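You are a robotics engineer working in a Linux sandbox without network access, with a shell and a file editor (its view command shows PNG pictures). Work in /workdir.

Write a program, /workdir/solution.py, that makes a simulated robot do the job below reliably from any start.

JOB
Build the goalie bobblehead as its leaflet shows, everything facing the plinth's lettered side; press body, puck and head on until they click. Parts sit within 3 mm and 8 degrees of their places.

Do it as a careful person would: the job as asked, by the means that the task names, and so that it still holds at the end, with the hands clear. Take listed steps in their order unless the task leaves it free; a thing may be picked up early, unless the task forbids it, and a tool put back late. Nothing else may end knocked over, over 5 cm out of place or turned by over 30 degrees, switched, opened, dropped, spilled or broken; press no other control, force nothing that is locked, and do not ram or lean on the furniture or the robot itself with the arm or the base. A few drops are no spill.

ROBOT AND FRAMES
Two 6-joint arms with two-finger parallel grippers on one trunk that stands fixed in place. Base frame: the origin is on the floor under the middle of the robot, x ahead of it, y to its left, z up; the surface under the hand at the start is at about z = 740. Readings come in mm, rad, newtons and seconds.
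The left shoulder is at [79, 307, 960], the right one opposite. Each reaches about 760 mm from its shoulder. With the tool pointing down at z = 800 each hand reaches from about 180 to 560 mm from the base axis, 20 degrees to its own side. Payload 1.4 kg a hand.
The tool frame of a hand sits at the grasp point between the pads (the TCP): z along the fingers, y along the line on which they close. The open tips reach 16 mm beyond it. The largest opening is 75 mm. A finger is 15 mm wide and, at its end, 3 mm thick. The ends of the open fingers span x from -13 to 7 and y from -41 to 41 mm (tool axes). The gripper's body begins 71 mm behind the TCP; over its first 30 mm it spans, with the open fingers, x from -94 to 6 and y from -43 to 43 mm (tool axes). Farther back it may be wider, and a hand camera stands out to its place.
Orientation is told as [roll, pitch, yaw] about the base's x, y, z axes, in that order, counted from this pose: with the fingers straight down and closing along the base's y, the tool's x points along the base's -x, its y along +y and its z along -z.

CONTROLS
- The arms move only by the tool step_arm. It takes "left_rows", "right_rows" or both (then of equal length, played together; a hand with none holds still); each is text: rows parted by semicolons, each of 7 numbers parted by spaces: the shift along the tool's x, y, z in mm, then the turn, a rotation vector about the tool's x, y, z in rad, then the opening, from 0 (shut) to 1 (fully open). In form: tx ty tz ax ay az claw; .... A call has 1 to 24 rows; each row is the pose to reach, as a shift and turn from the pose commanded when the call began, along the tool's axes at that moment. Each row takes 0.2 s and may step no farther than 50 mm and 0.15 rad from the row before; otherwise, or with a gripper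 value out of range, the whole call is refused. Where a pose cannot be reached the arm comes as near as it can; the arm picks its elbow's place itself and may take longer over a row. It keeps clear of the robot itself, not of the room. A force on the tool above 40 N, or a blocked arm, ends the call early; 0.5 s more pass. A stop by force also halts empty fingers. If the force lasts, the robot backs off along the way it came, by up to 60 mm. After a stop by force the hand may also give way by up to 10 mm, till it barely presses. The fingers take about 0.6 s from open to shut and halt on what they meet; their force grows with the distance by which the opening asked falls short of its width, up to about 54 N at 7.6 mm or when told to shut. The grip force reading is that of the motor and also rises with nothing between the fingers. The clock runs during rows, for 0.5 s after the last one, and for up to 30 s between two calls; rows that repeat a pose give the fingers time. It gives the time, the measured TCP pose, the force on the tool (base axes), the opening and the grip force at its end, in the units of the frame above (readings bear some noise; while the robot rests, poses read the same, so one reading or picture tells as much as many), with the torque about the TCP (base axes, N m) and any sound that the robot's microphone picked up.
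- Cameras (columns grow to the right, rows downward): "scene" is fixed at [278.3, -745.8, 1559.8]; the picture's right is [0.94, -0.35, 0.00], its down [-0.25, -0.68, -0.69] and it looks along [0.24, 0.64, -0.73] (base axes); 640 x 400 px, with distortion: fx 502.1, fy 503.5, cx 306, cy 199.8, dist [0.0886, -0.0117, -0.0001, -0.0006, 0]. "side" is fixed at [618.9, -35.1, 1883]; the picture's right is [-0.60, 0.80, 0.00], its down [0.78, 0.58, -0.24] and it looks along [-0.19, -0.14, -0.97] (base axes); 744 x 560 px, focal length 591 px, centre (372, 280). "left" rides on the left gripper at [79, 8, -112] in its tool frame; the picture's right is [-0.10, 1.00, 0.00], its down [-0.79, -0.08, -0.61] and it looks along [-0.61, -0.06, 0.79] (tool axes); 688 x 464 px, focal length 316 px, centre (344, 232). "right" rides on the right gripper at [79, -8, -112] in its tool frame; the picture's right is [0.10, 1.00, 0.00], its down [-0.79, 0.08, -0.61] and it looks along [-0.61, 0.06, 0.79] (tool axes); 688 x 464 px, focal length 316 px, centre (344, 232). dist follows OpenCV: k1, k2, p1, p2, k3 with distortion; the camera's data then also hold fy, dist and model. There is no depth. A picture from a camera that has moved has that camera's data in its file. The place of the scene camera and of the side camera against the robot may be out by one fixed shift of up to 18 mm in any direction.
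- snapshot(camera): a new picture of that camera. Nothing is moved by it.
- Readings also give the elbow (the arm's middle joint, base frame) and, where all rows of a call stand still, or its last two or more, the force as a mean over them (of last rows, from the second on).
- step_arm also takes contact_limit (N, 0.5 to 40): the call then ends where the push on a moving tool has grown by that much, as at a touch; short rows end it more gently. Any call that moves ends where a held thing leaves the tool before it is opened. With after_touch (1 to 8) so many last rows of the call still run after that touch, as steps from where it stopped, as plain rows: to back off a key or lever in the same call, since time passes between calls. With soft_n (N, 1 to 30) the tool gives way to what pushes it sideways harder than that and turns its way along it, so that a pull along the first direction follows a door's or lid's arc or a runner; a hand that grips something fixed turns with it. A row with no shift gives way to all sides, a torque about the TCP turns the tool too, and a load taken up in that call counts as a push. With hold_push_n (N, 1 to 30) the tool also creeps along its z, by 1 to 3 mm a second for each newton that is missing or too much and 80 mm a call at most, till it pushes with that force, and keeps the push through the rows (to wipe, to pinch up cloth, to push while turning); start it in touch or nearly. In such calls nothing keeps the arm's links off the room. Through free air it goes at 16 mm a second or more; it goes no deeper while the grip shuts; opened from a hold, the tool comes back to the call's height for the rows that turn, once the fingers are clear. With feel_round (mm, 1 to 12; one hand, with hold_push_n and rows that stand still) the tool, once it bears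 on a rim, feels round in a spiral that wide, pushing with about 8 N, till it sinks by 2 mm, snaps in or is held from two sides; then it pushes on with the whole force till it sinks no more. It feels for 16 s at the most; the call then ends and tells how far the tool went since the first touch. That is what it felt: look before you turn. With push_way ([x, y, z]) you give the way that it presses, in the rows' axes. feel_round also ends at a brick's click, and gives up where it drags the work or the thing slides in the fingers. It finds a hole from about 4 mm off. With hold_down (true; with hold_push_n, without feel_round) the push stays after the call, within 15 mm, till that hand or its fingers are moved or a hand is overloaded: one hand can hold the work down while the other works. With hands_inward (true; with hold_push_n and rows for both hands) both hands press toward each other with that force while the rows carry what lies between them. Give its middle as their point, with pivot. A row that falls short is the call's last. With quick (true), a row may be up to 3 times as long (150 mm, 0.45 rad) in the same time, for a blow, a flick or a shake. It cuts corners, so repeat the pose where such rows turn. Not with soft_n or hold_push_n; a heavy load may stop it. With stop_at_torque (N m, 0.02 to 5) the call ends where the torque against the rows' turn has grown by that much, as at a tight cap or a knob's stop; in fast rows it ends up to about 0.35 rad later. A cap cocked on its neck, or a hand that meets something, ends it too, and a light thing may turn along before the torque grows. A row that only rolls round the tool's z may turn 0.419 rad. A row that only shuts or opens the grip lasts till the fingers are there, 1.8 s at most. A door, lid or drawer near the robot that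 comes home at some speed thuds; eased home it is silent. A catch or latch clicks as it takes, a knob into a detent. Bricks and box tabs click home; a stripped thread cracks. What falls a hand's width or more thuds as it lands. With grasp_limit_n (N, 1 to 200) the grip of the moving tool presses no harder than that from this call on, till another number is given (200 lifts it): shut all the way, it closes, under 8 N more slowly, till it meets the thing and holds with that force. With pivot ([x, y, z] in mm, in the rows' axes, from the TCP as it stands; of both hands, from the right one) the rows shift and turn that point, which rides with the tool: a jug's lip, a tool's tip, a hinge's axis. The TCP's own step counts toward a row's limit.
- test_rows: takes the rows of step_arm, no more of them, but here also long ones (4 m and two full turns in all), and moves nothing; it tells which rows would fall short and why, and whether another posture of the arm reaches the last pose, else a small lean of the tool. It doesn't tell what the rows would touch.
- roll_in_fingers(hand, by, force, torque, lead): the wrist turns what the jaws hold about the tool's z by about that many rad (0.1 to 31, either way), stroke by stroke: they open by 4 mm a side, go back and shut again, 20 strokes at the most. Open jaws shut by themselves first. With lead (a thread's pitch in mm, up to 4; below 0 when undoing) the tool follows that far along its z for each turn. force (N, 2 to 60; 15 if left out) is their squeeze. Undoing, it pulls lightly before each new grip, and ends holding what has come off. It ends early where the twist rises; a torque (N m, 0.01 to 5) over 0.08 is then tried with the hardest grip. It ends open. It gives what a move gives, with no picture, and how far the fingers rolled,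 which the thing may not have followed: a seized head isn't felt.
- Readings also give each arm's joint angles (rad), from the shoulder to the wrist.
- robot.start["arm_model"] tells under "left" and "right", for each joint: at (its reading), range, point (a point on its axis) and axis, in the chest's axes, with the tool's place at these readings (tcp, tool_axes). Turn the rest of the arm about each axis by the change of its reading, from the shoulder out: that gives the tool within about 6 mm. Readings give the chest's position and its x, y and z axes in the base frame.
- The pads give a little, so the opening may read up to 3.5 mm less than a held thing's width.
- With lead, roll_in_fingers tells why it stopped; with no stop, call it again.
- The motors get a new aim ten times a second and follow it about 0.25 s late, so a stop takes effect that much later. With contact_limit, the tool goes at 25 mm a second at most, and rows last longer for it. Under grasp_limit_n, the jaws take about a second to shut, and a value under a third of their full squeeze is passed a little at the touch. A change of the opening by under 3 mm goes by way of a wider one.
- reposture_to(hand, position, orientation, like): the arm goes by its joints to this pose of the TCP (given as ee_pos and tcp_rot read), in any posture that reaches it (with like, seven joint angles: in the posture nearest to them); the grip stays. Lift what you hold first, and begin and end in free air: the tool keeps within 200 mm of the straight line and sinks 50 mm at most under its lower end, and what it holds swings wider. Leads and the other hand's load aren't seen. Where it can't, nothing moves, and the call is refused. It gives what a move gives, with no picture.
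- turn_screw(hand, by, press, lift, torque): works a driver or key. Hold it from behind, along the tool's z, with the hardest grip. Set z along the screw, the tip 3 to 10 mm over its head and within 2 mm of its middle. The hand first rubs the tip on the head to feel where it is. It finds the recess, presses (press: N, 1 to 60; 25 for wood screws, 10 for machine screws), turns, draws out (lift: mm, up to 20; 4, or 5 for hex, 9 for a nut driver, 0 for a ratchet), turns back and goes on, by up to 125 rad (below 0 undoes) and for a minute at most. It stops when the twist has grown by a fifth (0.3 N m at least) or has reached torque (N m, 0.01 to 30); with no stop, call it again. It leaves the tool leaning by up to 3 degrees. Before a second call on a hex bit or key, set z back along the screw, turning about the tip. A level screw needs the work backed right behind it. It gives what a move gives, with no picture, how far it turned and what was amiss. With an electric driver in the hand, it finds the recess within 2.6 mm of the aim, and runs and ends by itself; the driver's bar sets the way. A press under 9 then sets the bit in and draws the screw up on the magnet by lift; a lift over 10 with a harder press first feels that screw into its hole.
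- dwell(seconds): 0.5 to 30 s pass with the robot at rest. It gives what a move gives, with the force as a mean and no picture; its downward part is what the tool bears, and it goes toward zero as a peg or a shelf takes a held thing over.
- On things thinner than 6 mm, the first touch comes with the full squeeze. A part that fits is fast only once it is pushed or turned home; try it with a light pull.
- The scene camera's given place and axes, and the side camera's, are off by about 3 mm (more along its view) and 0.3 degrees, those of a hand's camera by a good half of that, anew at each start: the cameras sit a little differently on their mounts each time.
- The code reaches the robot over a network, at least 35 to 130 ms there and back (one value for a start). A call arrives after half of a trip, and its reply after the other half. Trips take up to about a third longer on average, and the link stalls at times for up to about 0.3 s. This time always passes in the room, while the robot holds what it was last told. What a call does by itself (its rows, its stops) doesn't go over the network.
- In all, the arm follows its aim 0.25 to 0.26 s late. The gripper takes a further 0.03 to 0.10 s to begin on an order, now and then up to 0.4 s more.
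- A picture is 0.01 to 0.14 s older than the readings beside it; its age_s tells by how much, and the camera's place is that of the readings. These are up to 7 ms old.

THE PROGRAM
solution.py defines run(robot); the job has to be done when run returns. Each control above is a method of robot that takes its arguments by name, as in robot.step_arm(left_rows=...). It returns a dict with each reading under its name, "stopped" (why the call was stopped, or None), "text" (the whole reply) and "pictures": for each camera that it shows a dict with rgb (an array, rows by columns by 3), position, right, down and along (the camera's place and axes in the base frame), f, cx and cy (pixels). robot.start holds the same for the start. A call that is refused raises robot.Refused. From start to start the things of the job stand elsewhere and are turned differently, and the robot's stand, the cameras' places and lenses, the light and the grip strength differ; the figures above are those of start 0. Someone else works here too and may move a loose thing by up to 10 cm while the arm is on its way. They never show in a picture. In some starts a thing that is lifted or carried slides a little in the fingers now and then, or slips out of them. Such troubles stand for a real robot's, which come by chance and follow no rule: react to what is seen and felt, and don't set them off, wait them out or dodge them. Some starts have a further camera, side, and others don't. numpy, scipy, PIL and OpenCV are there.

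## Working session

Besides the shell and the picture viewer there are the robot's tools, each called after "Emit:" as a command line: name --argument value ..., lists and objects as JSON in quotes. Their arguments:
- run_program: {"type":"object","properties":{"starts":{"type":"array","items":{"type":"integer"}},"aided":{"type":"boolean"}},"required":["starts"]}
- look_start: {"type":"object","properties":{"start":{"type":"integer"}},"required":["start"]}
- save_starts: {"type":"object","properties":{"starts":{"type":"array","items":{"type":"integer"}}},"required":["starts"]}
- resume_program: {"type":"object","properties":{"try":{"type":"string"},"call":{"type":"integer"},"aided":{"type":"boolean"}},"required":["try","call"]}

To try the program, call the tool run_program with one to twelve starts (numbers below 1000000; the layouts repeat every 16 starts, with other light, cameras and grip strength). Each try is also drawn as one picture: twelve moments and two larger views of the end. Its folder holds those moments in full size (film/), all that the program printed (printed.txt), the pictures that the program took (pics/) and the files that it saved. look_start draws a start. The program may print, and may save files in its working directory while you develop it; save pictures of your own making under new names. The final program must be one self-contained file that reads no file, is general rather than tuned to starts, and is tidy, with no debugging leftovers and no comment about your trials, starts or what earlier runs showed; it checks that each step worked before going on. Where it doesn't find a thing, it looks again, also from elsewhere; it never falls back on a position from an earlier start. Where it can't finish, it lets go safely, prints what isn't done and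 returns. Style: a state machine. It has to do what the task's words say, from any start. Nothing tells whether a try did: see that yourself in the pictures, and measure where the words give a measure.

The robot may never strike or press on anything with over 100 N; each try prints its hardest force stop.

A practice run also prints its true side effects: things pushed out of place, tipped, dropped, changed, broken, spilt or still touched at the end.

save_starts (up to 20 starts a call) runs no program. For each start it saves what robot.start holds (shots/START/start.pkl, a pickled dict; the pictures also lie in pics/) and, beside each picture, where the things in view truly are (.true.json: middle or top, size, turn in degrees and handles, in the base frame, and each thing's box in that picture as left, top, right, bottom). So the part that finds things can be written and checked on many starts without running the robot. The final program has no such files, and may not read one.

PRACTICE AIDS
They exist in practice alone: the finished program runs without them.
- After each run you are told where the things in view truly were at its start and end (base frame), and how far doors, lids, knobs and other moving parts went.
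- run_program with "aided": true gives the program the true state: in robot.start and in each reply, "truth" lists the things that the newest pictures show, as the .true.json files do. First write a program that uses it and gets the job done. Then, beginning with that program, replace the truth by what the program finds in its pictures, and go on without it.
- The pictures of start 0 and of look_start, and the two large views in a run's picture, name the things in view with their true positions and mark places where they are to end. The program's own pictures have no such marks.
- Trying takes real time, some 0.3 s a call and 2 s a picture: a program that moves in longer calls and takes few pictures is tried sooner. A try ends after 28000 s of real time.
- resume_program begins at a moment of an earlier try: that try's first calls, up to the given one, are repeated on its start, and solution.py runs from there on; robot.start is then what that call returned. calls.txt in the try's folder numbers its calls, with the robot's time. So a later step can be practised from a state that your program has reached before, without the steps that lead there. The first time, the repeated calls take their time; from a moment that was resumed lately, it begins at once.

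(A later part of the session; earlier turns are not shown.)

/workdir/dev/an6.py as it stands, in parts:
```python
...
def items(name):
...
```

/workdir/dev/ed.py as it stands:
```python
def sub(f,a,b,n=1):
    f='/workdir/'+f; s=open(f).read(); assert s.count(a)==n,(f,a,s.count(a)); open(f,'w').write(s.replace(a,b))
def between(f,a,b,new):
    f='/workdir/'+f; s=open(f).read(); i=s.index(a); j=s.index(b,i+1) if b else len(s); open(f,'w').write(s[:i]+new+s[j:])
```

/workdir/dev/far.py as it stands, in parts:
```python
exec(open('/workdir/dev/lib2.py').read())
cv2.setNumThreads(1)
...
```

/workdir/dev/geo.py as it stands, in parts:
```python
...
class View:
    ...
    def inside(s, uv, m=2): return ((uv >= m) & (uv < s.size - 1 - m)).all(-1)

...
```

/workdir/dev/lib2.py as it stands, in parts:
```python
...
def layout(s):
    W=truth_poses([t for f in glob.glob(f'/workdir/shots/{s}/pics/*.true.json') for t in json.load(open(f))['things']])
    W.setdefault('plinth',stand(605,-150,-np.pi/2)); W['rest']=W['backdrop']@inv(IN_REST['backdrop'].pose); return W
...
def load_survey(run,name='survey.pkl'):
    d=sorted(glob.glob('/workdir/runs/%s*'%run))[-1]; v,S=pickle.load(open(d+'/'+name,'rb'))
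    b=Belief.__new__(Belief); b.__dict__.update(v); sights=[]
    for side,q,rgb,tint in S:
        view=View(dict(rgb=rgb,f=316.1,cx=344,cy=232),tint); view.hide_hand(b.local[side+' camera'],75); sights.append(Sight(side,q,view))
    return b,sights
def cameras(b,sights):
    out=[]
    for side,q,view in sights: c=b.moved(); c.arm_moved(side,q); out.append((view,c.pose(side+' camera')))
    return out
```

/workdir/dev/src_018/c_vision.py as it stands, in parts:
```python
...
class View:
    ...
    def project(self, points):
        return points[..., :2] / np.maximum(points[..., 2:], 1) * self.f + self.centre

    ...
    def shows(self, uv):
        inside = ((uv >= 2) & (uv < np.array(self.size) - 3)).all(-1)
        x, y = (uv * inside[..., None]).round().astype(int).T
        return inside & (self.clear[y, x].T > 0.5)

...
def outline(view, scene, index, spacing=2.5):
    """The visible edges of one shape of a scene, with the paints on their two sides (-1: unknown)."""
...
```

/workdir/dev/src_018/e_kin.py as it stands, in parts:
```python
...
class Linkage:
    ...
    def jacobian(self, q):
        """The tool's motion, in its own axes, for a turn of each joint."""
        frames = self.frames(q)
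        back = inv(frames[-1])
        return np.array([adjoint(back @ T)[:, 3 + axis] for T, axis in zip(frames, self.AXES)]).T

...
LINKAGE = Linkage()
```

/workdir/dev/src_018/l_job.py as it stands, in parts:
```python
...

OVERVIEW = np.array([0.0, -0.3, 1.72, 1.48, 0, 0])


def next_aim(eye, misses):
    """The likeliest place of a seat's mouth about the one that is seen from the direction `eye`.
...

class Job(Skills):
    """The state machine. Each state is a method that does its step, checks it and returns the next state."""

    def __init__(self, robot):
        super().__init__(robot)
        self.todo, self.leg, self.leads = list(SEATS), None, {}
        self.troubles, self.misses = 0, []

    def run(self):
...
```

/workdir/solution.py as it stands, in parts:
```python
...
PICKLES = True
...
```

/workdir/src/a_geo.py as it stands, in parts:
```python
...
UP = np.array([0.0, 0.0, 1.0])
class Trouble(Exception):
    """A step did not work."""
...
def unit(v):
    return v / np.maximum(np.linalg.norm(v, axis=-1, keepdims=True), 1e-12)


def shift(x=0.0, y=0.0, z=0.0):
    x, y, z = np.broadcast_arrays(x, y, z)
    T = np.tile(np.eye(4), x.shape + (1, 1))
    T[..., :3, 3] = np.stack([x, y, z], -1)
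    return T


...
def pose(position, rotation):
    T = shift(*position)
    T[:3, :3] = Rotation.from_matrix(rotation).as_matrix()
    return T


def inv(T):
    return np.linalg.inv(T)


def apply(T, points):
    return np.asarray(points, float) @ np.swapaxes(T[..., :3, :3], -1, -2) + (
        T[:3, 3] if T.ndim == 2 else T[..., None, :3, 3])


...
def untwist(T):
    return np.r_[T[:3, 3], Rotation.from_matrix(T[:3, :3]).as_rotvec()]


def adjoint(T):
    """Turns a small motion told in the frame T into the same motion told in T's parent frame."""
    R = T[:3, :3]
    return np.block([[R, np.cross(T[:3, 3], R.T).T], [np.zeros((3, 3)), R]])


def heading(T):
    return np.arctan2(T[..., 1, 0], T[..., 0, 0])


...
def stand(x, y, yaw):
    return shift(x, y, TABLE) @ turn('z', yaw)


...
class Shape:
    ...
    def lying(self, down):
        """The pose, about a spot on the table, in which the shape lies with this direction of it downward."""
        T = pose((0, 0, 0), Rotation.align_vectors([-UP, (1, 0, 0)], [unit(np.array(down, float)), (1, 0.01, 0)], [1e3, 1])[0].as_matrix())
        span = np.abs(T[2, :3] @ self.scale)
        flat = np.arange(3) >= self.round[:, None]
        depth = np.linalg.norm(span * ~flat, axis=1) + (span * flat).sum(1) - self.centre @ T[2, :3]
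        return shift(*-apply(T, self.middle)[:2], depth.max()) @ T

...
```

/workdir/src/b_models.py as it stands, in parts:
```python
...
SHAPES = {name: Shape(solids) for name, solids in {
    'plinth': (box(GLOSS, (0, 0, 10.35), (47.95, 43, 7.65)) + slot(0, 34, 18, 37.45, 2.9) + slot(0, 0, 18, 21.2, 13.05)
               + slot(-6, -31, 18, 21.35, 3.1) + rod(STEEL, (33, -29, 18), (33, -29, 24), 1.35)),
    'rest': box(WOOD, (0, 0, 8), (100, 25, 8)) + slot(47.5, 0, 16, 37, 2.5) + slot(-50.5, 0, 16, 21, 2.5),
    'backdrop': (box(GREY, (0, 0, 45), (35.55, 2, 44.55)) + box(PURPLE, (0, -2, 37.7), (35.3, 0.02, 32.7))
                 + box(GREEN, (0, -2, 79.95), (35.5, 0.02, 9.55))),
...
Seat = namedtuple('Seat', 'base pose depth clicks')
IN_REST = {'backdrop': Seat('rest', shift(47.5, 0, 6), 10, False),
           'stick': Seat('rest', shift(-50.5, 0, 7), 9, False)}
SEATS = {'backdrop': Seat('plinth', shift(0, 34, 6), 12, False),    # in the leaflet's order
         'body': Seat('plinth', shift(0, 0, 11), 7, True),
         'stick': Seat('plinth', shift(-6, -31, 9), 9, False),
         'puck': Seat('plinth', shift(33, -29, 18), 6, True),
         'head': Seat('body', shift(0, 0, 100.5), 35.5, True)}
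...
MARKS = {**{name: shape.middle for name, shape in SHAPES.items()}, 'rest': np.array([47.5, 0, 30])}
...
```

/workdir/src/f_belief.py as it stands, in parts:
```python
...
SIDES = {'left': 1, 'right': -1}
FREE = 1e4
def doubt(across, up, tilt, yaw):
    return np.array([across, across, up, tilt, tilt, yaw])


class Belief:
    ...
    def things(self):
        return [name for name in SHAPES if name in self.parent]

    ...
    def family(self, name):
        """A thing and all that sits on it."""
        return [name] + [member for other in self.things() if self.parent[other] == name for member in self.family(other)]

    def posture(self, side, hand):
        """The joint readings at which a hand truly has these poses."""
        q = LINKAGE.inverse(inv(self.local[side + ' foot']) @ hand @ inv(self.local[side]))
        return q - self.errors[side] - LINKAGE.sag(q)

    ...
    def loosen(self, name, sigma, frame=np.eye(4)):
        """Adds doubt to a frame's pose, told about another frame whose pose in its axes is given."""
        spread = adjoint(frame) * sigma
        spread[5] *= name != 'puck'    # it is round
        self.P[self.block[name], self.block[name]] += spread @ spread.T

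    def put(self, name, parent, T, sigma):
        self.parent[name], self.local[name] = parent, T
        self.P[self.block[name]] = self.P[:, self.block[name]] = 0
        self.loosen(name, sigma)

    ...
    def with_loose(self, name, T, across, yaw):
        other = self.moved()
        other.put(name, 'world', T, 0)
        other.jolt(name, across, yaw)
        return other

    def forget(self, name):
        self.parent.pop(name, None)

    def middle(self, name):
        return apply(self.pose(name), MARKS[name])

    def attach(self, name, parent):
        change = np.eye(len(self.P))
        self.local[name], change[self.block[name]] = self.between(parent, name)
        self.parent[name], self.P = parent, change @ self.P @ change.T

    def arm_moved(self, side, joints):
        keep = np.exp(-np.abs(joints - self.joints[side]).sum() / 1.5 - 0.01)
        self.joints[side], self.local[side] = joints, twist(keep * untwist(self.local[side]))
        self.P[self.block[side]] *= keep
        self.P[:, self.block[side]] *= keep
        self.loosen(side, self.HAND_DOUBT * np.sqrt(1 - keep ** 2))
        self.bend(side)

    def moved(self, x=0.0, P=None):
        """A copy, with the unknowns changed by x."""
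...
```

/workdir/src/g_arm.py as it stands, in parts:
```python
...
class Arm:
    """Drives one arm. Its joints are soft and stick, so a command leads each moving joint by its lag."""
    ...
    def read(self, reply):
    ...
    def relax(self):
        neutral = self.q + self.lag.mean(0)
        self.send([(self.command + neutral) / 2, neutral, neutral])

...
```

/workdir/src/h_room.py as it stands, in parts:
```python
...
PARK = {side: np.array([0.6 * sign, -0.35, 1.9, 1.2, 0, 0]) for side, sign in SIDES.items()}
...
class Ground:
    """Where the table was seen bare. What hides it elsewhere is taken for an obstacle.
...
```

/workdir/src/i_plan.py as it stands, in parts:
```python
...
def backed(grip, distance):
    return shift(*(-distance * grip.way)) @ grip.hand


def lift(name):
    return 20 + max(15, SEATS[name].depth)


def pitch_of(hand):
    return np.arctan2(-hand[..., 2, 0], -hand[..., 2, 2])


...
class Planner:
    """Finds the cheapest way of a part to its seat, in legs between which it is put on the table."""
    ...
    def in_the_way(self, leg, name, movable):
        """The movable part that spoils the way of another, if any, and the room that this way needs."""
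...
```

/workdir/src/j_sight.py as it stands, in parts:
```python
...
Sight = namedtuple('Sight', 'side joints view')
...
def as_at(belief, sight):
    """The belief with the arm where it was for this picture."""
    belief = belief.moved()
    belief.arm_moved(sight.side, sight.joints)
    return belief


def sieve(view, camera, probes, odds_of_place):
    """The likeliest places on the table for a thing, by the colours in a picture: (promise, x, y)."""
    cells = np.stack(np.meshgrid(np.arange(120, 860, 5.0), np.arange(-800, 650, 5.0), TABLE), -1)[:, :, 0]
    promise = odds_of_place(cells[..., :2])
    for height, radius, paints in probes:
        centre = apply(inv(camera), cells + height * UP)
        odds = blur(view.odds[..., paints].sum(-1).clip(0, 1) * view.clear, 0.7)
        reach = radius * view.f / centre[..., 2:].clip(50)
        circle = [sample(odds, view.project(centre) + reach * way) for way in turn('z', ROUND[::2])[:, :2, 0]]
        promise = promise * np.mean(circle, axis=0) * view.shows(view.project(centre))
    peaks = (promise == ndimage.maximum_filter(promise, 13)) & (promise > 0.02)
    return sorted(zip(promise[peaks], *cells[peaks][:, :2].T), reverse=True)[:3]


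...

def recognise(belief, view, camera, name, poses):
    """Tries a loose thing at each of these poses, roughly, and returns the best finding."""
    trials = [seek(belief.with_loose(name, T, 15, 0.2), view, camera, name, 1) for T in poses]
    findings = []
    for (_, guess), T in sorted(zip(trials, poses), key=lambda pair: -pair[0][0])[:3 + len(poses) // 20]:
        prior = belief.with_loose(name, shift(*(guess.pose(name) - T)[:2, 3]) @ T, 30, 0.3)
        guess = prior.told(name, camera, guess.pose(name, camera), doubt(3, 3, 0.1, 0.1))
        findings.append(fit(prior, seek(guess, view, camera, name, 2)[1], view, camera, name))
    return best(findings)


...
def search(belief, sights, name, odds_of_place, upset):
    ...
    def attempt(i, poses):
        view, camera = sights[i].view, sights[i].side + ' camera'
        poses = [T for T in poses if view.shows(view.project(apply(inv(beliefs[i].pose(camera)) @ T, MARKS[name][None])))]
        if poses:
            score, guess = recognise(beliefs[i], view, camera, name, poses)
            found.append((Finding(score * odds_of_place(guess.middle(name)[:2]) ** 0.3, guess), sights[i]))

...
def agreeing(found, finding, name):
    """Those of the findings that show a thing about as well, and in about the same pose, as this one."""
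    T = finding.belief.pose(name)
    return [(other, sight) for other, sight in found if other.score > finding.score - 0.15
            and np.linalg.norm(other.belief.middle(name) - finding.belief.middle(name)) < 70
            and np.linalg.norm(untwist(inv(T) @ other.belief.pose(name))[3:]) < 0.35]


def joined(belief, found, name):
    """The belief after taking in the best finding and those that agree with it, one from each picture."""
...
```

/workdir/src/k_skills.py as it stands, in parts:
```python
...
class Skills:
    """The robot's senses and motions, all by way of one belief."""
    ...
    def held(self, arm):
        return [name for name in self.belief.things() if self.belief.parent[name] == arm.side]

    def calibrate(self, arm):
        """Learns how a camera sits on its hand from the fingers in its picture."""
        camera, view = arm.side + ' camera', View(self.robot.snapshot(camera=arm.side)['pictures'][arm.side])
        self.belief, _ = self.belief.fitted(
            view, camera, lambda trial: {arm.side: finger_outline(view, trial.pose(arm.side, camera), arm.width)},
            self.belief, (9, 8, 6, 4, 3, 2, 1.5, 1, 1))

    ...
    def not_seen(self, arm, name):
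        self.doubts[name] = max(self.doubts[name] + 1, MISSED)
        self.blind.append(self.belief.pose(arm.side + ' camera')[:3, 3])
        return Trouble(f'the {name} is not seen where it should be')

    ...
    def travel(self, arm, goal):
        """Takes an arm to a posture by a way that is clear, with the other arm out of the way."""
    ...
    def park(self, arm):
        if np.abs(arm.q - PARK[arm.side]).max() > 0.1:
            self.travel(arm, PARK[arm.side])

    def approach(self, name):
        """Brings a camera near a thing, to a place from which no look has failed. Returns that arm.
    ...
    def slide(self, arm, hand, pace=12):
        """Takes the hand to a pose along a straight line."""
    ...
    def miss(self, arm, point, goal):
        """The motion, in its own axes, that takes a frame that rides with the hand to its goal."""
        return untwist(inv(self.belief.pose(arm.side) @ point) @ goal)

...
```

```bash
cd /workdir && cat > /tmp/e.py <<'EOF'
exec(open('/workdir/dev/ed.py').read())
sub('src/l_job.py', "OVERVIEW = np.array([0.0, -0.3, 1.72, 1.48, 0, 0])\n", "OVERVIEW = np.array([0.0, -0.3, 1.72, 1.48, 0, 0])\nPATIENCE = 24    # so many steps may fail before the job is given up\n")
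between('src/l_job.py', "class Job(Skills):", None, '''def within(centre, radius):
    """The odds of places on the table, for a thing that should be about that near to a centre."""
    return lambda places: np.exp(-(np.linalg.norm(places - centre[:2], axis=-1) / radius) ** 6)


class Job(Skills):
    """The state machine. A state is a method that does its step, checks it and returns the next state."""

    def __init__(self, robot):
        super().__init__(robot)
        self.todo, self.leg, self.misses, self.snaps_before = list(SEATS), None, [], 0
        self.troubles, self.failures, self.refuted, self.upset = 0, [], [], False

    def run(self):
        state = self.start
        while state:
            try:
                state = state()
            except (Trouble, self.robot.Refused) as trouble:
                print(f'{state.__name__}: {trouble}')
                self.troubles += 1
                state = self.recover if self.troubles < PATIENCE + 3 else self.finish

    @property
    def arm(self):
        return self.arms[self.leg.side]

    @property
    def holding(self):
        return bool(self.leg and self.held(self.arm))

    @property
    def lost(self):
        return [name for name in SHAPES if self.doubts[name] >= LOST]

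    # ---- finding the things

    def start(self):
        for arm in self.arms.values():
            self.park(arm)
            self.calibrate(arm)
        return self.survey

    def survey(self):
        """Looks over the whole table, for the things that are lost and for what else stands on it."""
        sights, variation = [], 0.2 * np.sin(2.4 * self.troubles)
        for side, arm in self.arms.items():
            for azimuth in (0.45, -0.1, -0.65):
                self.travel(arm, OVERVIEW + [SIDES[side] * (azimuth + variation), 0, 0, 0, 0, 0])
                sights.append(Sight(side, arm.joints, self.picture(arm)))
                self.tint[side] = np.median([sight.view.tint for sight in sights if sight.side == side], axis=0)
        for name in self.belief.things():
            if self.belief.parent[name] == 'world' and not still_there(self.belief, sights, name):
                self.doubts[name] = LOST
        for name in set(self.lost) & set(SEATS):
            self.belief.forget(name)
        for name in self.lost:
            self.find(name, sights)
        self.ground = Ground(self.belief, [(s.view, as_at(self.belief, s).pose(s.side + ' camera')) for s in sights])
        return self.choose

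    def find(self, name, sights):
        """Searches the pictures of a survey for a thing, away from where it was looked for in vain."""
        if name == 'rest' and name not in self.belief.things():
            self.belief.put(name, 'world', stand(FREE, 0, 0), 0)
            for part, seat in IN_REST.items():
                self.belief.put(part, name, seat.pose, doubt(0.5, 0.3, 0.015, 0.005))
        near = within(np.zeros(2), 1000) if name == 'plinth' else within(self.belief.middle('plinth'), 600)
        refuted = [within(place, 45) for other, place in self.refuted if other == name]
        found = search(self.belief, sights, name, lambda places: near(places) * np.prod(
            [1 - 0.6 * there(places) for there in refuted], axis=0), self.upset)
        if not found or found[0][0].score < 0.3:
            self.upset = True
            raise Trouble(f'the {name} is nowhere to be seen')
        self.belief, self.doubts[name] = joined(self.belief, found, name), GLIMPSED

    def inspect(self, name):
        """Looks at a thing from near by. If its place is in doubt, it is searched for round about."""
        root, arm = self.belief.root(name), self.approach(name)
        if not self.doubts[root]:
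            return self.look(arm, name)
        place = self.belief.middle(root)
        found = search(self.belief, [Sight(arm.side, arm.joints, self.picture(arm))], root, within(place, 190), self.upset)
        if not found or found[0][0].score < 0.5:
            self.refuted += [(root, place)] * (self.doubts[root] == LOST - 1)
            raise self.not_seen(arm, root)
        self.belief, self.doubts[root] = joined(self.belief, found, root), 0

    # ---- taking a part

    def choose(self):
        """Plans the next leg: of the leaflet's next part, or of a later one that stands in its way."""
        self.leg, self.misses = None, []
        if self.troubles >= PATIENCE:
            return self.finish
        if self.ground is None or self.lost:
            return self.survey
        if not self.todo:
            return self.review
        part = self.todo[0]
        if self.doubts['plinth']:
            self.inspect('plinth')
        self.inspect(part)
        planner = Planner(self.belief, self.ground, self.failures)
        leg = planner.leg(part)
        blocker, swept = planner.in_the_way(leg, part, [name for name in self.todo[1:] if name not in IN_REST])
        if blocker:
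            self.inspect(blocker)
            leg = Planner(self.belief, self.ground, self.failures).leg(blocker, vacate=swept) or leg
        if not leg:
            self.ground = None
            raise Trouble(f'no grip brings the {part} to its place')
        self.leg = leg
        if leg.part == 'puck':
            self.belief = self.belief.with_loose('puck', leg.start, 2, 0.03)
        return self.reach

    def reach(self):
        """Brings the open fingers round the part, looking at it again on the way."""
        arm, grip, part = self.arm, self.leg.grip, self.leg.part
        arm.fingers(grip.opening)
        self.travel(arm, self.belief.posture(arm.side, self.belief.pose(part) @ backed(grip, grip.gate + 25)))
        self.look(arm, part)
        self.slide(arm, self.belief.pose(part) @ backed(grip, grip.gate))
        self.look(arm, part)
        start = self.belief.pose(part)
        scale = np.diag(1 / np.array([2, min(1.2, (grip.opening - grip.width) / 6), 2, 0.02, 0.04, 0.02]))
        for distance in (grip.gate, 0.6 * grip.gate, 0):
            if distance < grip.gate:
                self.slide(arm, start @ backed(grip, distance), 8)
            self.steer(arm, np.eye(4), start @ backed(grip, distance), scale)
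        self.look(arm, part)
        if np.linalg.norm(self.miss(arm, np.eye(4), self.belief.pose(part) @ grip.hand)[:3]) > 12:
            raise Trouble(f'the {part} is not between the fingers')
        return self.grasp

    def gripped(self):
        width = self.leg.grip.width
        return max(width - 8, 2) < self.arm.width < width + 8

    def check_grip(self):
        if not self.gripped():
            raise Trouble(f'the {self.leg.part} is not in the fingers as it should be')

    def grasp(self):
        """Shuts the fingers, lifts the part and measures how it sits in them."""
        arm, part = self.arm, self.leg.part
        arm.fingers(0)
        self.check_grip()
        self.snaps_before, axis = arm.snaps, self.belief.pose(part)[:3, 2]
        self.belief.attach(part, arm.side)
        self.belief.loosen(part, [0.7, 1.5, 0.7, 0.03, 0.03, 0.03], inv(self.belief.local[part]))
        self.slide(arm, shift(*lift(part) * (axis if axis[2] > 0.95 else UP)) @ self.belief.pose(arm.side))
        self.check_grip()
        self.look(arm, part)
        return self.carry if self.leg.seat.depth else self.set_down

    # ---- putting a part on

    def mouth(self, height=0.0):
        """The part's pose when it is that high over the mouth of its seat."""
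        seat = self.leg.seat
        return shift(z=seat.depth + height) @ self.belief.pose(seat.base) @ seat.pose

    def height(self):
        return (self.belief.pose(self.leg.part) - self.mouth())[2, 3]

    def hand_for(self, T):
        """The pose of the hand that gives the held part this pose."""
        return T @ self.belief.pose(self.leg.side, self.leg.part)

    def carry(self):
        """Brings the part to where the camera sees both it and all of its base."""
        arm, leg = self.arm, self.leg
        back = shift(*(-45 * leg.grip.way * [1, 1, 0] + 35 * UP))
        self.travel(arm, self.belief.posture(arm.side, self.hand_for(self.mouth() @ back)))
        self.check_grip()
        self.look(arm, leg.part, leg.seat.base, trust=0.07)
        return self.align

    def align(self):
        """Steers the part to where a turn of the shoulder alone lowers it into its seat."""
        arm, part, across = self.arm, self.leg.part, 0.55
        self.slide(arm, self.hand_for(self.mouth(12)))
        scale = np.diag(1 / doubt(across, 2, 0.035, across / SHAPES[part].high[0]))
        for _ in range(4):
            self.check_grip()
            self.look(arm, part, self.leg.seat.base, trust=0.1)
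            point = self.belief.local[part]
            arc = (adjoint(inv(point)) @ LINKAGE.jacobian(arm.q))[:3, 1]
            scale[:2, 2] = -arc[:2] / arc[2] / across
            aim = next_aim(unit(self.belief.pose(arm.side + ' camera', part)[:3, 3]), self.misses)
            if self.steer(arm, point, self.mouth() @ shift(*(aim + 4.5 * arc / arc[2])), scale):
                break
        return self.insert

    def seated(self):
        seat = self.leg.seat
        if seat.clicks:
            return self.arm.snaps > self.snaps_before and self.height() < 10 - seat.depth
        return self.height() < -0.6 * seat.depth

    def clicks_missing(self, parts):
        """How many of these parts have not clicked, or have popped loose again, by what was heard."""
        return sum(SEATS[part].clicks for part in parts) - sum(arm.snaps - arm.pops for arm in self.arms.values())

    def firmest(self):
        """The most force that the part may be pressed with at its present height."""
        seat, height = self.leg.seat, self.height()
        if self.seated() and seat.clicks:
            return 24
        if not -seat.depth - 4 < height < -1.8:
            return 4
        if seat.clicks:
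            return 24 if height < 9 - seat.depth else 8
        return 8 if height > 2 - seat.depth else 0

    def insert(self):
        """Sinks the part by small steps. It presses harder only once it is seen to have gone in."""
        arm, part, seat, force = self.arm, self.leg.part, self.leg.seat, 2
        parts = [name for name in SEATS if name == part or name not in self.todo]
        self.lower(arm, self.belief.local[part], self.height() + 2.5)
        landing = (inv(self.mouth()) @ self.belief.pose(part))[:3, 3]
        for _ in range(30):
            before = self.height()
            self.press(arm, part, self.mouth(max(before - 3, -seat.depth - 1)), force)
            self.check_grip()
            if seat.clicks and self.seated() and self.clicks_missing(parts) <= 0:
                break
            if before - self.height() < 1:
                self.look(arm, part, seat.base, trust=0.1)
                if force == 2:
                    landing[2] = self.height()
                force += 2 if force < 8 else 4
                if force > self.firmest():
                    break
        arm.relax()
        if self.seated():
            return self.release
        self.misses.append(landing)
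        if len(self.misses) % 4 == 0 or abs(landing[2]) > 2.5:
            raise Trouble(f'the {part} does not go into its seat')
        self.slide(arm, shift(z=12 - self.height()) @ self.belief.pose(arm.side))
        return self.align

    def set_down(self):
        """Puts the part on the table, lowering it till it rests there."""
        arm, point = self.arm, self.belief.local[self.leg.part]
        self.travel(arm, self.belief.posture(arm.side, self.hand_for(self.mouth(30))))
        if self.gripped() and not self.doubts[self.leg.part]:
            self.look(arm, self.leg.part)
            point = self.belief.local[self.leg.part]
        self.slide(arm, self.hand_for(self.mouth(10)))
        self.steer(arm, point, self.mouth(8), np.diag(1 / np.array([5, 5, 5, 0.03, 0.03, 0.06])))
        self.lower(arm, point, self.height() + 15)
        arm.relax()
        return self.release

    def back_off(self):
        arm, grip = self.arm, self.leg.grip
        arm.fingers(grip.opening)
        self.slide(arm, self.belief.pose(arm.side) @ inv(grip.hand) @ backed(grip, grip.gate + 25))

    def release(self):
        part, seat = self.leg.part, self.leg.seat
        if seat.depth:
            self.belief.put(part, seat.base, seat.pose, doubt(0.7, 0.5, 0.03, 0.03))
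            self.todo.remove(part)
        else:
            self.belief = self.belief.with_loose(part, seat.pose, 5, 0.1)
        self.doubts[part] = 0
        self.back_off()
        return self.verify if seat.depth else self.choose

    # ---- checking the work

    def in_place(self, part, arm, view):
        """Measures a part against its seat, in a picture. Returns whether it sits within the bounds."""
        seat, belief = SEATS[part], self.belief.moved()
        belief.put(part, seat.base, seat.pose, doubt(1, 2, 0.04, 0.04))
        score, belief = find_again(belief, view, arm.side + ' camera', part)
        off = untwist(inv(seat.pose) @ belief.local[part])
        distance, angle = np.linalg.norm(off[:3]), np.degrees(np.linalg.norm(off[3:]))
        if score < 0.42 or distance > 3 or angle > 8:
            return False
        self.belief, self.measures[part] = belief, f'{distance:.1f} mm and {angle:.1f} degrees from its place'
        return True

    def check(self, parts, arm):
        """Looks at parts that have been put on, from up to three places. One that is amiss is to be done again."""
        for attempt in range(3):
            view = self.look(arm, 'plinth')
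            parts = [part for part in parts if not self.in_place(part, arm, view)]
            if not parts:
                return
            self.blind.append(self.belief.pose(arm.side + ' camera')[:3, 3])
            if attempt < 2:
                arm = self.approach(parts[0])
        for part in parts:
            self.measures[part] = 'not seen to sit within 3 mm and 8 degrees of its place'
            if not SEATS[part].clicks:
                self.belief.attach(part, 'world')
                self.doubts[part], self.upset = MISSED, True
                self.todo = [name for name in SEATS if name == part or name in self.todo]
                raise Trouble(f'the {part} is not in its place')

    def verify(self):
        part, arm, self.leg = self.leg.part, self.arm, None
        self.check([part], arm)
        return self.choose

    def review(self):
        if self.doubts['plinth']:
            self.inspect('plinth')
        self.check(list(SEATS), self.approach('body'))
        return self.finish

    # ---- when a step has failed

    def recover(self):
        """Gets the hand clear of the work, with the part if it is still held and not yet in its seat."""
        if not self.leg:
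            return self.choose
        arm, part = self.arm, self.leg.part
        if not self.holding:
            if not self.doubts[self.belief.root(part)]:
                self.failures.append((part, arm.side, self.leg.grip.hand.tolist()))
            return self.withdraw
        if arm.width < 2:
            self.belief.forget(part)
            self.doubts[part], self.upset = LOST, True
            return self.withdraw
        if self.leg.seat.depth and np.linalg.norm((self.belief.pose(part) - self.mouth())[:2, 3]) < 10:
            if self.seated():
                arm.relax()
                return self.release
            self.slide(arm, shift(z=max(30 - self.height(), 5)) @ self.belief.pose(arm.side))
        if self.troubles >= PATIENCE or self.lost or not self.gripped() or len(self.misses) >= 12:
            return self.abandon
        return self.regauge

    def withdraw(self):
        with contextlib.suppress(Trouble):
            self.back_off()
        return self.choose

    def regauge(self):
        """Measures the held part anew, with the bare table behind it, and its base; then plans on from there."""
        arm, leg = self.arm, self.leg
        self.inspect('plinth')
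        before = self.belief.local[leg.part]
        self.belief.loosen(leg.part, [1.5, 0.5, 1.5, 0.02, 0.06 + 0.1 * self.doubts[leg.part], 0.02], inv(before))
        self.look(arm, leg.part, trust=0.02)
        if np.linalg.norm((self.belief.local[leg.part] - before)[:3, 3]) > 1.5:
            self.misses = []
        grip = leg.grip._replace(hand=inv(self.belief.local[leg.part]))
        self.leg = Planner(self.belief, self.ground, self.failures).leg(leg.part, held=(arm.side, grip)) or leg
        return self.carry if self.leg.seat.depth else self.set_down

    def abandon(self):
        """Chooses the nearest free spot of the table for the held part, as it hangs, to begin afresh with it."""
        part, T = self.leg.part, self.belief.pose(self.leg.part)
        spots = self.ground.spots(self.belief.scene('world', [name for name in self.belief.things() if name != part]))
        if not len(spots):
            return self.finish
        x, y, _ = spots[np.linalg.norm(spots - T[:3, 3], axis=1).argmin()]
        lay = SHAPES[part].lying(-T[2, :3])
        self.failures.append((part, self.leg.side, self.leg.grip.hand.tolist()))
        self.leg = self.leg._replace(seat=Seat('world', stand(x, y, heading(T @ inv(lay))) @ lay, 0, False))
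        self.doubts[part], self.upset = MISSED, True
        return self.set_down

    def finish(self):
        """Lets go of what may still be held, takes the hands away and reports."""
        steps = [lambda: self.lower(self.arm, np.eye(4), 150), self.back_off] if self.holding else []
        for step in steps + [functools.partial(self.park, arm) for arm in self.arms.values()]:
            with contextlib.suppress(Trouble, self.robot.Refused):
                step()
        for part in SEATS:
            print(f'{part}:', 'not done' if part in self.todo else self.measures.get(part, 'put on, but not measured'))
        if self.clicks_missing(set(SEATS) - set(self.todo)) > 0:
            print('not done: a part has popped loose and has not clicked again')


def run(robot):
    Job(robot).run()
''')
sub('src/l_job.py', "        self.todo, self.leg, self.misses, self.snaps_before = list(SEATS), None, [], 0", "        self.todo, self.leg, self.misses, self.snaps_before, self.measures = list(SEATS), None, [], 0, {}")
sub('src/j_sight.py', "def recognise(", '''def still_there(belief, sights, name):
    """Whether any of these pictures shows a thing about where it is believed to be."""
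    for sight in sights:
        there, camera = as_at(belief, sight), sight.side + ' camera'
        if in_view(sight.view, there.pose(name, camera), name) and find_again(there, sight.view, camera, name).score > 0.5:
            return True
    return False


def recognise(''')
sub('src/j_sight.py', "def sieve(", '''def in_view(view, T, name):
    return view.shows(view.project(apply(T, MARKS[name][None])))[0]


def sieve(''')
sub('src/j_sight.py', "if view.shows(view.project(apply(inv(beliefs[i].pose(camera)) @ T, MARKS[name][None])))]", "if in_view(view, inv(beliefs[i].pose(camera)) @ T, name)]")
EOF
python3 /tmp/e.py
cat > dev/hooks.py <<'EOF'


# ---- development hooks
import pickle, time, traceback, os, builtins
np.set_printoptions(linewidth=220, suppress=True, precision=2)
LOG = open('log.txt', 'w'); N = dict(call=0, look=0, survey=0); TRUTH = {}; PICKLES = True; T0 = time.process_time()
def say(*a): LOG.write('[%d] ' % N['call'] + ' '.join(map(str, a)) + '\n'); LOG.flush()
def mm(v): return np.r_[np.round(v[:3], 1), np.round(np.degrees(v[3:]), 1)]
class Spy:
    def __init__(s, robot): s.r = robot; s.start = robot.start; s.Refused = robot.Refused; s.last = s.job = None; s.note(robot.start)
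    def note(s, r):
        for t in r.get('truth') or []:
            o = TRUTH.get(t['name']); TRUTH[t['name']] = t
            if o and short(t) and s.job and not (s.job.holding and s.job.leg.part == short(t)) and (np.abs(np.subtract(o['centre'], t['centre'])).max() > 4 or abs(t.get('tilt', 0) - o.get('tilt', 0)) > 9): say('TRUTH', short(t), o['centre'], o['yaw'], '->', t['centre'], t['yaw'], 'tilt', t.get('tilt'), t['foot_top_z'])
    def __getattr__(s, name):
        def call(**k):
            r = getattr(s.r, name)(**k); N['call'] += 1; s.last = {**(s.last or {}), **r}; s.note(r)
            extra = [l for l in r['text'].splitlines() if not l.startswith(('time', 'left_', 'right_', 'chest')) and l.strip() and 'joints allow' not in l] if name != 'snapshot' else []
            if extra: say('TEXT', *extra)
            return r
        return call
def short(t):
    for w, n in (('bobblehead plinth','plinth'),('goalie body','body'),('bear head','head'),('backdrop board','backdrop'),('goalie stick','stick'),('tiny puck','puck')):
        if w in t['name']: return n
def overlay(view, belief, camera, names, text):
    names = [n for n in names if n in belief.things()]
    scene = belief.scene(camera, belief.things()); uv = np.vstack([outline(view, scene, belief.things().index(n)).uv for n in names] + [np.zeros((0, 2))])
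    if len(uv) < 2: uv = np.array([[0, 0], view.size], float)
    size = 480; c = (uv.min(0) + uv.max(0)) / 2; s = size / ((uv.max(0) - uv.min(0)).max() + 30); M = np.c_[-np.eye(2) * s, size / 2 + c * s]
    im = cv2.warpAffine((255 * (view.rgb / 255) ** .6).astype(np.uint8), M, (size, size), flags=cv2.INTER_CUBIC)
    for u in uv @ M[:, :2].T + M[:, 2]: cv2.circle(im, tuple((u * 8).astype(int)), 3, (0, 255, 255), -1, cv2.LINE_AA, 3)
    cv2.putText(im, text, (2, 16), 0, .55, (255, 255, 0)); cv2.imwrite('look%03d.jpg' % N['look'], im[..., ::-1], [1, 90])
_look, _again, _steer, _search, _drive, _press = Skills.look, find_again, Skills.steer, search, Arm.drive, Skills.press; SCORES = []; DRIVES = []
def find_again(b, view, cam, name, *a):
    r = _again(b, view, cam, name, *a); SCORES.append('%s %.2f %s' % (name, r[0], mm(untwist(inv(b.pose(name, cam)) @ r[1].pose(name, cam))))); return r
_pic = Skills.picture
def picture(self, arm): N['view'] = _pic(self, arm); return N['view']
Skills.picture = picture
def where(b, n): T = b.pose(n); return '(%.0f,%.0f,%.0f) y%.0f d%s' % (*b.middle(n), np.degrees(heading(T)), str(-T[2, :3].round(2)) if T[2, 2] < .98 else '')
def search(b, sights, name, odds, upset):
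    t = time.process_time()
    if len(sights) > 1 and N.get('sights') is not sights:
        N['sights'] = sights; N['survey'] += 1
        pickle.dump((vars(b), [(s, q, v.rgb.astype(np.uint8), v.tint) for s, q, v in sights]), open('survey%s.pkl' % ('' if N['survey'] == 1 else N['survey']), 'wb'))
    found = _search(b, sights, name, odds, upset); N['look'] += 1
    if len(sights) == 1 and PICKLES: s = sights[0]; pickle.dump((vars(b), s.view.rgb.astype(np.uint8), s.view.tint, s.side, 75, [name]), open('look%03d.pkl' % N['look'], 'wb'))
    if found:
        (score, f), s = found[0]; rival = [o for o, _ in found if np.linalg.norm(o.belief.middle(name) - f.middle(name)) > 70 or np.linalg.norm(untwist(inv(f.pose(name)) @ o.belief.pose(name))[3:]) > .35]
        say('FAR' if len(sights) > 1 else 'NEAR', N['look'], name, '%.2f/%d' % (score, len(agreeing(found, found[0][0], name))), where(f, name), *(('rival %.2f' % rival[0].score, where(rival[0].belief, name)) if rival else ()), '%.0fs' % (time.process_time() - t))
        overlay(s.view, f, s.side + ' camera', f.family(name), '%d %s %.2f' % (N['look'], name, score))
    else: say('NOTHING', N['look'], name)
    return found
def drive(self, rows, lead, *a):
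    q0, c0, lag = self.q, self.command, self.lag.copy(); _drive(self, rows, lead, *a); DRIVES.append((N['call'], self.side, len(rows), q0, c0, rows[-1], self.command, self.q, lag))
Arm.drive = drive
def press(self, arm, part, goal, force):
    h0 = self.height(); _press(self, arm, part, goal, force)
    say('press', force, 'h %.1f -> %.1f' % (h0, self.height()), -self.miss(arm, self.belief.local[part], goal)[:2].round(1), 'F', np.array(arm.reply[arm.side + '_contact_force']))
Skills.press = press
def print(*a):
    say('PRINT', *a)
def look(self, arm, *names, **k):
    N['look'] += 1; SCORES.clear(); b0 = self.belief.moved(); cam = arm.side + ' camera'
    try: return _look(self, arm, *names, **k)
    finally:
        view = N['view']; say('look', N['look'], *SCORES)
        pickle.dump((vars(b0), view.rgb.astype(np.uint8), view.tint, arm.side, arm.width, names), open('look%03d.pkl' % N['look'], 'wb')) if PICKLES else 0
        overlay(view, self.belief, cam, [m for n in names if n in SHAPES for m in self.belief.family(self.belief.root(n))], '%d %s' % (N['look'], ' '.join(names)))
Skills.look = look
_inp = Job.in_place
def in_place(self, part, arm, view):
    SCORES.clear(); r = _inp(self, part, arm, view); say('measure' if r else 'AMISS', *SCORES); return r
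Job.in_place = in_place
def steer(self, arm, point, goal, tol):
    m0, c0 = self.miss(arm, point, goal), N['call']; ok = _steer(self, arm, point, goal, tol); ok or N['call'] - c0 < 3 or say('steer', N['call'] - c0, mm(m0), '->', mm(self.miss(arm, point, goal)), '%.1f' % np.abs(tol @ self.miss(arm, point, goal)).max()); return ok
Skills.steer = steer
_low = Skills.lower
def lower(self, arm, point, d):
    _low(self, arm, point, d); say('lower', mm(untwist(inv(self.mouth()) @ self.belief.pose(self.leg.part))), 'w=%.1f' % arm.width)
Skills.lower = lower
_fin = Arm.fingers
def fingers(self, opening):
    _fin(self, opening); opening or say('shut', self.width)
Arm.fingers = fingers
_ground = Ground.__init__
def ground(self, b, views):
    _ground(self, b, views); cv2.imwrite('ground%d.png' % N['survey'], np.clip(self.height[::-1, ::-1] * .8 + 20 * self.inside[::-1, ::-1], 0, 255).astype(np.uint8))
Ground.__init__ = ground
_leg = Planner.leg
def leg(self, name, *a, **k):
    N['plan'] = N.get('plan', 0) + 1; t = time.process_time(); r = _leg(self, name, *a, **k)
    if not r or self.belief.pose(name)[2, 2] < .95: pickle.dump((vars(self.belief), vars(self.ground), name), open('plan%02d.pkl' % N['plan'], 'wb')); say('plan', N['plan'], name, r and round(r.cost), '%.0fs' % (time.process_time() - t))
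    return r
Planner.leg = leg
def traced(name):
    f = getattr(Job, name)
    def g(self, *a):
        leg = self.leg
        if name == 'reach' or name == 'set_down': more = '%s %s to %s %s z%.0f p%.2f c%.0f' % (leg.side, leg.part, leg.seat.base, '' if leg.seat.depth else '(%.0f,%.0f up%.1f)' % (*leg.seat.pose[:2, 3], leg.seat.pose[2, 2]), leg.grip.hand[2, 3], pitch_of(leg.grip.hand), leg.cost)
        elif name == 'release': more = '%s misses %s' % (leg.part, np.round(self.misses, 1).tolist())
        else: more = 'w=%.1f' % self.arm.width if leg else ''
        say('==', name, 't=%.0f/%.0f' % ((self.robot.last or {'time': 0})['time'], time.process_time() - T0), more)
        return f(self, *a)
    g.__name__ = name; setattr(Job, name, g)
def run(robot):
    for n in 'survey choose reach set_down release recover regauge abandon review finish'.split(): traced(n)
    try: spy = Spy(robot); spy.job = Job(spy); spy.job.run()
    except SystemExit: pass
    except BaseException: say(traceback.format_exc()); builtins.print(traceback.format_exc()[-150:])
    pickle.dump(DRIVES, open('drives.pkl', 'wb'))
EOF
cat > sum.sh <<'EOF'
#!/bin/bash
# sum.sh <run-prefix> : one short line per event
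cd /workdir; for d in runs/$1*; do echo "## $d"; grep -E "== (reach|release|regauge|abandon|finish)|PRINT|TEXT|AMISS|Error|TRUTH|NOTHING|${3:-NOTHING}" $d/log.txt | grep -v "heard: snap$" | sed -E 's/  */ /g; s/\[ /[/g; s/ \]/]/g; s/== (reach|release) t=[0-9/]* //; s/ from its place//; s/ mm and /mm /; s/ degrees/d/; s/; the commanded.*//; s/ to (plinth|body) / /' | grep -v "misses \[\]" | cut -c1-${2:-130} | tr '\n' '|' | sed -E 's/PRINT //g; s/\|\[[0-9]*\] (backdrop|body|stick|puck|head): / \1 /g'; echo; done
EOF
cat > dev/dry.py <<'EOF'
exec(open('/workdir/dev/lib2.py').read())
for run in sys.argv[1:]:
    b,sights=load_survey(run); s=int(run.split('start')[1])%16; W=layout(s)
    if s==0: W['plinth']=stand(605,-100,-np.pi/2)
    for n,T in W.items(): b.put(n,'world',T,doubt(1,1,.01,.01))
    g=Ground(b,cameras(b,sights)); out=[]; t0=time.time(); todo=list(SEATS)
    for k in SIDES: b.arm_moved(k,PARK[k])
    for _ in range(14):
        if not todo: break
        n=todo[0]; P=Planner(b,g,[]); leg=P.leg(n); blk,sw=P.in_the_way(leg,n,[m for m in todo[1:] if m not in IN_REST])
        if blk: leg=P.leg(blk,vacate=sw) or leg
        if not leg: out.append('FAIL '+n); b.put(n,SEATS[n].base,SEATS[n].pose,doubt(1,1,.01,.01)); todo.pop(0); continue
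        H=leg.grip.hand; end=b.pose(leg.seat.base)@leg.seat.pose; fin=leg.seat.base!='world'
        out.append('%s:%s z%.0f p%.2f c%.0f'%(leg.part[:4],leg.side[0],H[2,3],pitch_of(H),leg.cost)+('' if fin else '>(%.0f,%.0f)'%tuple(end[:2,3])))
        b.put(leg.part,leg.seat.base,leg.seat.pose,doubt(1,1,.01,.01))
        if fin: todo.pop(0)
    print(s,'%.0fs'%(time.time()-t0),'|'.join(out),flush=True)
EOF
./build.sh hooks; ls runs/*/survey.pkl | tr '\n' ' '; (python3 dev/dry.py 016_start0 015_start1 015_start2 018_start3 018_start4 015_start5 & python3 dev/dry.py 016_start6 018_start7 016_start8 018_start9 018_start10 018_start11; wait)
```

```text
2065 solution.py
runs/013_start1/survey.pkl runs/014_start1/survey.pkl runs/014_start2/survey.pkl runs/015_start1/survey.pkl runs/015_start2/survey.pkl runs/015_start5/survey.pkl runs/016_start0/survey.pkl runs/016_start3/survey.pkl runs/016_start6/survey.pkl runs/016_start8/survey.pkl runs/017_start10/survey.pkl runs/017_start11/survey.pkl runs/017_start3/survey.pkl runs/017_start4/survey.pkl runs/017_start7/survey.pkl runs/017_start9/survey.pkl runs/018_start10/survey.pkl runs/018_start11/survey.pkl runs/018_start3/survey.pkl runs/018_start4/survey.pkl runs/018_start7/survey.pkl runs/018_start9/survey.pkl 6 5s back:r z82 p0.40 c15|body:r z69 p0.70 c25>(480,-80)|body:r z70 p0.55 c12|stic:r z81 p0.40 c17|puck:r z20 p0.70 c22|head:r z46 p0.40 c12
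0 6s back:r z51 p0.70 c13|body:l z68 p1.00 c20|stic:r z80 p0.55 c18|puck:l z20 p0.70 c41>(520,40)|puck:r z20 p0.70 c22|head:r z46 p0.40 c25>(440,-80)|head:r z45 p0.70 c13
7 4s back:r z68 p0.10 c14|body:r z68 p0.85 c25>(320,120)|body:l z70 p0.55 c12|stic:r z81 p0.40 c17|puck:r z20 p0.70 c22|head:r z46 p0.25 c13
1 3s back:r z52 p0.40 c12|body:l z68 p1.00 c16|stic:r z81 p0.40 c17|puck:r z20 p0.70 c22|head:r z46 p0.40 c12
8 2s back:r z51 p0.70 c13|body:r z70 p0.55 c12|stic:r z80 p0.55 c17|puck:r z20 p0.70 c22|head:l z46 p0.40 c25>(440,80)|head:r z45 p0.55 c12
2 3s head:r z46 p0.40 c24>(440,-40)|back:r z65 p1.00 c16|body:l z69 p0.70 c26>(360,40)|body:l z70 p0.55 c13|stic:r z80 p0.70 c18|puck:r z20 p0.70 c22|head:l z46 p0.40 c12
9 3s back:r z82 p0.40 c16|body:r z70 p0.55 c12|stic:r z81 p0.40 c17|puck:r z20 p0.70 c22|head:r z46 p0.40 c12
3 3s back:r z53 p0.10 c13|body:l z81 p1.28 c26|stic:r z81 p0.40 c17|puck:r z20 p0.70 c22|head:r z46 p0.25 c12
10 3s back:r z52 p0.40 c12|body:r z70 p0.55 c12|stic:r z81 p0.40 c17|puck:r z20 p0.70 c22|head:r z46 p0.40 c12
4 3s back:r z52 p0.40 c12|body:r z69 p0.70 c25>(480,-320)|body:r z70 p0.55 c12|stic:r z81 p0.40 c17|puck:r z20 p0.70 c22|head:r z46 p0.40 c12
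11 2s back:r z52 p0.40 c12|body:r z70 p0.55 c12|stic:r z81 p0.40 c17|puck:r z20 p0.70 c22|head:r z46 p0.40 c12
5 2s back:r z52 p0.40 c12|body:r z70 p0.55 c12|stic:r z81 p0.40 c17|puck:r z20 p0.70 c22|head:r z46 p0.40 c12
```

Emit:
run_program --starts '[12,13,14,15]'

```text
start 12: the program ran to its end; ended at 758 s after 353 calls; force stops 0; side effects: none; picture: runs/019_start12/film.png
truly, at the start (base frame, mm): backdrop board middle [529.0, -456.0, 791.0], turned -59.0 degrees; goalie stick middle [476.0, -367.0, 787.0], turned -59.0 degrees; goalie body middle [550.0, -250.0, 786.0], turned 72.0 degrees; tiny puck middle [511.0, 63.0, 745.0], turned 8.0 degrees; polar bear head middle [643.0, -488.0, 772.0], turned 101.0 degrees; neck spring middle [544.0, -249.0, 855.0], turned to -0.0 degrees (shut 0.0, open 10.0); slotted rest middle [505.0, -414.0, 748.0], turned -59.0 degrees; bobblehead plinth middle [555.0, -150.0, 752.0], turned -90.0 degrees; yellow button cap middle [530.0, 170.0, 749.0], turned -90.0 degrees; small cherry jar middle [15.0, -522.0, 773.0], turned 180.0 degrees; blue battery middle [530.0, 238.0, 765.0], turned -90.0 degrees; battery cover middle [610.0, 150.0, 758.0], turned -90.0 degrees
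truly, at the end (base frame, mm): backdrop board middle [589.0, -151.0, 791.0], turned -90.0 degrees; goalie stick middle [524.0, -139.0, 789.0], turned -90.0 degrees; goalie body middle [549.0, -150.0, 798.0], turned -90.0 degrees; tiny puck middle [526.0, -183.0, 763.0], turned 7.0 degrees; polar bear head middle [554.0, -150.0, 883.0], turned 0.0 degrees; small cherry jar middle [15.0, -522.0, 773.0], turned 180.0 degrees; slotted rest middle [505.0, -415.0, 748.0], turned -59.0 degrees; small sage tin middle [15.0, -612.0, 768.0], turned 180.0 degrees; mini ginger ale can middle [-85.0, -522.0, 784.0], turned 180.0 degrees; thumb nut middle [530.0, 300.0, 747.0], turned -90.0 degrees; goal light base middle [570.0, 487.0, 769.0], turned -90.0 degrees; neck spring middle [555.0, -150.0, 866.0], turned to 0.8 degrees (shut 0.0, open 10.0); blue battery middle [530.0, 238.0, 765.0], turned -90.0 degrees
truly, parts that move: neck spring turns from 0 (shut) to 10 (open) degrees: -0 at the start, -6.5 to 2.9 on the way, 0.8 at the end

start 13: the program ran to its end; ended at 436 s after 230 calls; force stops 0; side effects: none; picture: runs/019_start13/film.png
truly, at the start (base frame, mm): backdrop board middle [518.0, -525.0, 791.0], turned -96.0 degrees; goalie stick middle [529.0, -422.0, 787.0], turned -96.0 degrees; goalie body middle [383.0, -164.0, 786.0], turned -35.0 degrees; tiny puck middle [521.0, 1.0, 745.0], turned 157.0 degrees; polar bear head middle [437.0, -358.0, 772.0], turned 107.0 degrees; neck spring middle [386.0, -160.0, 855.0], turned to -0.0 degrees (shut 0.0, open 10.0); small cherry jar middle [-35.0, -572.0, 773.0], turned 180.0 degrees; small sage tin middle [-35.0, -662.0, 768.0], turned 180.0 degrees; yellow button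 cap middle [480.0, 120.0, 749.0], turned -90.0 degrees; blue battery middle [480.0, 188.0, 765.0], turned -90.0 degrees; mini ginger ale can middle [-135.0, -572.0, 784.0], turned 180.0 degrees; bobblehead plinth middle [505.0, -200.0, 752.0], turned -90.0 degrees; battery cover middle [560.0, 100.0, 758.0], turned -90.0 degrees; blue battery middle [545.0, 188.0, 765.0], turned -90.0 degrees; thumb nut middle [480.0, 250.0, 747.0], turned -90.0 degrees; thumb nut middle [545.0, 250.0, 747.0], turned -90.0 degrees
truly, at the end (base frame, mm): backdrop board middle [539.0, -201.0, 791.0], turned -90.0 degrees; goalie stick middle [473.0, -189.0, 789.0], turned -90.0 degrees; goalie body middle [499.0, -200.0, 798.0], turned -90.0 degrees; tiny puck middle [475.0, -233.0, 763.0], turned 173.0 degrees; polar bear head middle [503.0, -200.0, 884.0], turned 0.0 degrees; goal light base middle [520.0, 437.0, 769.0], turned -90.0 degrees; neck spring middle [505.0, -200.0, 866.0], turned to 0.9 degrees (shut 0.0, open 10.0); thumb nut middle [480.0, 250.0, 747.0], turned -90.0 degrees; small cherry jar middle [-35.0, -572.0, 773.0], turned 180.0 degrees; slotted rest middle [523.0, -477.0, 748.0], turned -97.0 degrees; blue battery middle [480.0, 188.0, 765.0], turned -90.0 degrees; bulb rest middle [485.0, 635.0, 749.0], turned -90.0 degrees; thumb nut middle [545.0, 250.0, 747.0], turned -90.0 degrees
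truly, parts that move: neck spring turns from 0 (shut) to 10 (open) degrees: -0 at the start, -1.1 to 2.3 on the way, 0.9 at the end

start 14: the program ran to its end; ended at 491 s after 241 calls; force stops 0; side effects: none; picture: runs/019_start14/film.png
truly, at the start (base frame, mm): backdrop board middle [561.0, -355.0, 791.0], turned -75.0 degrees; goalie stick middle [534.0, -255.0, 787.0], turned -75.0 degrees; goalie body middle [338.0, -200.0, 786.0], turned -72.0 degrees; tiny puck middle [420.0, -228.0, 745.0], turned -153.0 degrees; polar bear head middle [492.0, 113.0, 772.0], turned 174.0 degrees; neck spring middle [343.0, -199.0, 855.0], turned to -0.0 degrees (shut 0.0, open 10.0); slotted rest middle [549.0, -308.0, 748.0], turned -75.0 degrees; bobblehead plinth middle [505.0, -100.0, 752.0], turned -90.0 degrees; yellow button cap middle [480.0, 220.0, 749.0], turned -90.0 degrees; blue battery middle [480.0, 288.0, 765.0], turned -90.0 degrees; battery cover middle [560.0, 200.0, 758.0], turned -90.0 degrees; blue battery middle [545.0, 288.0, 765.0], turned -90.0 degrees; thumb nut middle [480.0, 350.0, 747.0], turned -90.0 degrees
truly, at the end (base frame, mm): backdrop board middle [536.0, -102.0, 791.0], turned -91.0 degrees; goalie stick middle [473.0, -89.0, 789.0], turned -90.0 degrees; goalie body middle [498.0, -101.0, 798.0], turned -90.0 degrees; tiny puck middle [474.0, -134.0, 763.0], turned -123.0 degrees; polar bear head middle [503.0, -101.0, 884.0], turned -1.0 degrees; goal light base middle [520.0, 537.0, 769.0], turned -90.0 degrees; yellow button cap middle [480.0, 220.0, 749.0], turned -90.0 degrees; slotted rest middle [549.0, -308.0, 748.0], turned -75.0 degrees; blue battery middle [545.0, 288.0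, 765.0], turned -90.0 degrees; neck spring middle [504.0, -101.0, 866.0], turned to 1.1 degrees (shut 0.0, open 10.0)
truly, parts that move: neck spring turns from 0 (shut) to 10 (open) degrees: -0 at the start, -2.8 to 2 on the way, 1.1 at the end

start 15: the program ran to its end; ended at 1106 s after 444 calls; force stops 0; side effects: none; picture: runs/019_start15/film.png
truly, at the start (base frame, mm): backdrop board middle [751.0, -23.0, 791.0], turned -45.0 degrees; goalie stick middle [678.0, 51.0, 787.0], turned -45.0 degrees; goalie body middle [363.0, 151.0, 786.0], turned 24.0 degrees; tiny puck middle [442.0, 127.0, 745.0], turned -152.0 degrees; polar bear head middle [519.0, 35.0, 772.0], turned -93.0 degrees; neck spring middle [361.0, 156.0, 855.0], turned to -0.0 degrees (shut 0.0, open 10.0); bobblehead plinth middle [499.0, 216.0, 752.0], turned -45.0 degrees; yellow button cap middle [255.0, 424.0, 749.0], turned -45.0 degrees; battery cover middle [325.0, 467.0, 758.0], turned -45.0 degrees; blue battery middle [207.0, 472.0, 765.0], turned -45.0 degrees; blue battery middle [253.0, 518.0, 765.0], turned -45.0 degrees
truly, at the end (base frame, mm): backdrop board middle [557.0, 170.0, 742.0], turned -52.0 degrees; goalie stick middle [367.0, 168.0, 742.0], turned -73.0 degrees; goalie body middle [454.0, 129.0, 798.0], turned -34.0 degrees; tiny puck middle [337.0, 243.0, 745.0], turned -123.0 degrees; polar bear head middle [519.0, 35.0, 772.0], turned -93.0 degrees; mini ginger ale can middle [309.0, -500.0, 784.0], turned -135.0 degrees; blue battery middle [207.0, 472.0, 765.0], turned -45.0 degrees; blue battery middle [253.0, 518.0, 765.0], turned -45.0 degrees; battery cover middle [325.0, 467.0, 758.0], turned -45.0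 degrees; yellow button cap middle [255.0, 424.0, 749.0], turned -45.0 degrees; small cherry jar middle [380.0, -429.0, 773.0], turned -135.0 degrees; thumb nut middle [163.0, 516.0, 747.0], turned -45.0 degrees; thumb nut middle [209.0, 562.0, 747.0], turned -45.0 degrees; small juice box middle [373.0, -564.0, 782.0], turned -135.0 degrees; small sage tin middle [443.0, -493.0, 768.0], turned -135.0 degrees; chilling stone box middle [464.0, -585.0, 758.0], turned -135.0 degrees
truly, parts that move: neck spring turns from 0 (shut) to 10 (open) degrees: -0 at the start, -0 to 0.2 on the way, -0 at the end
```

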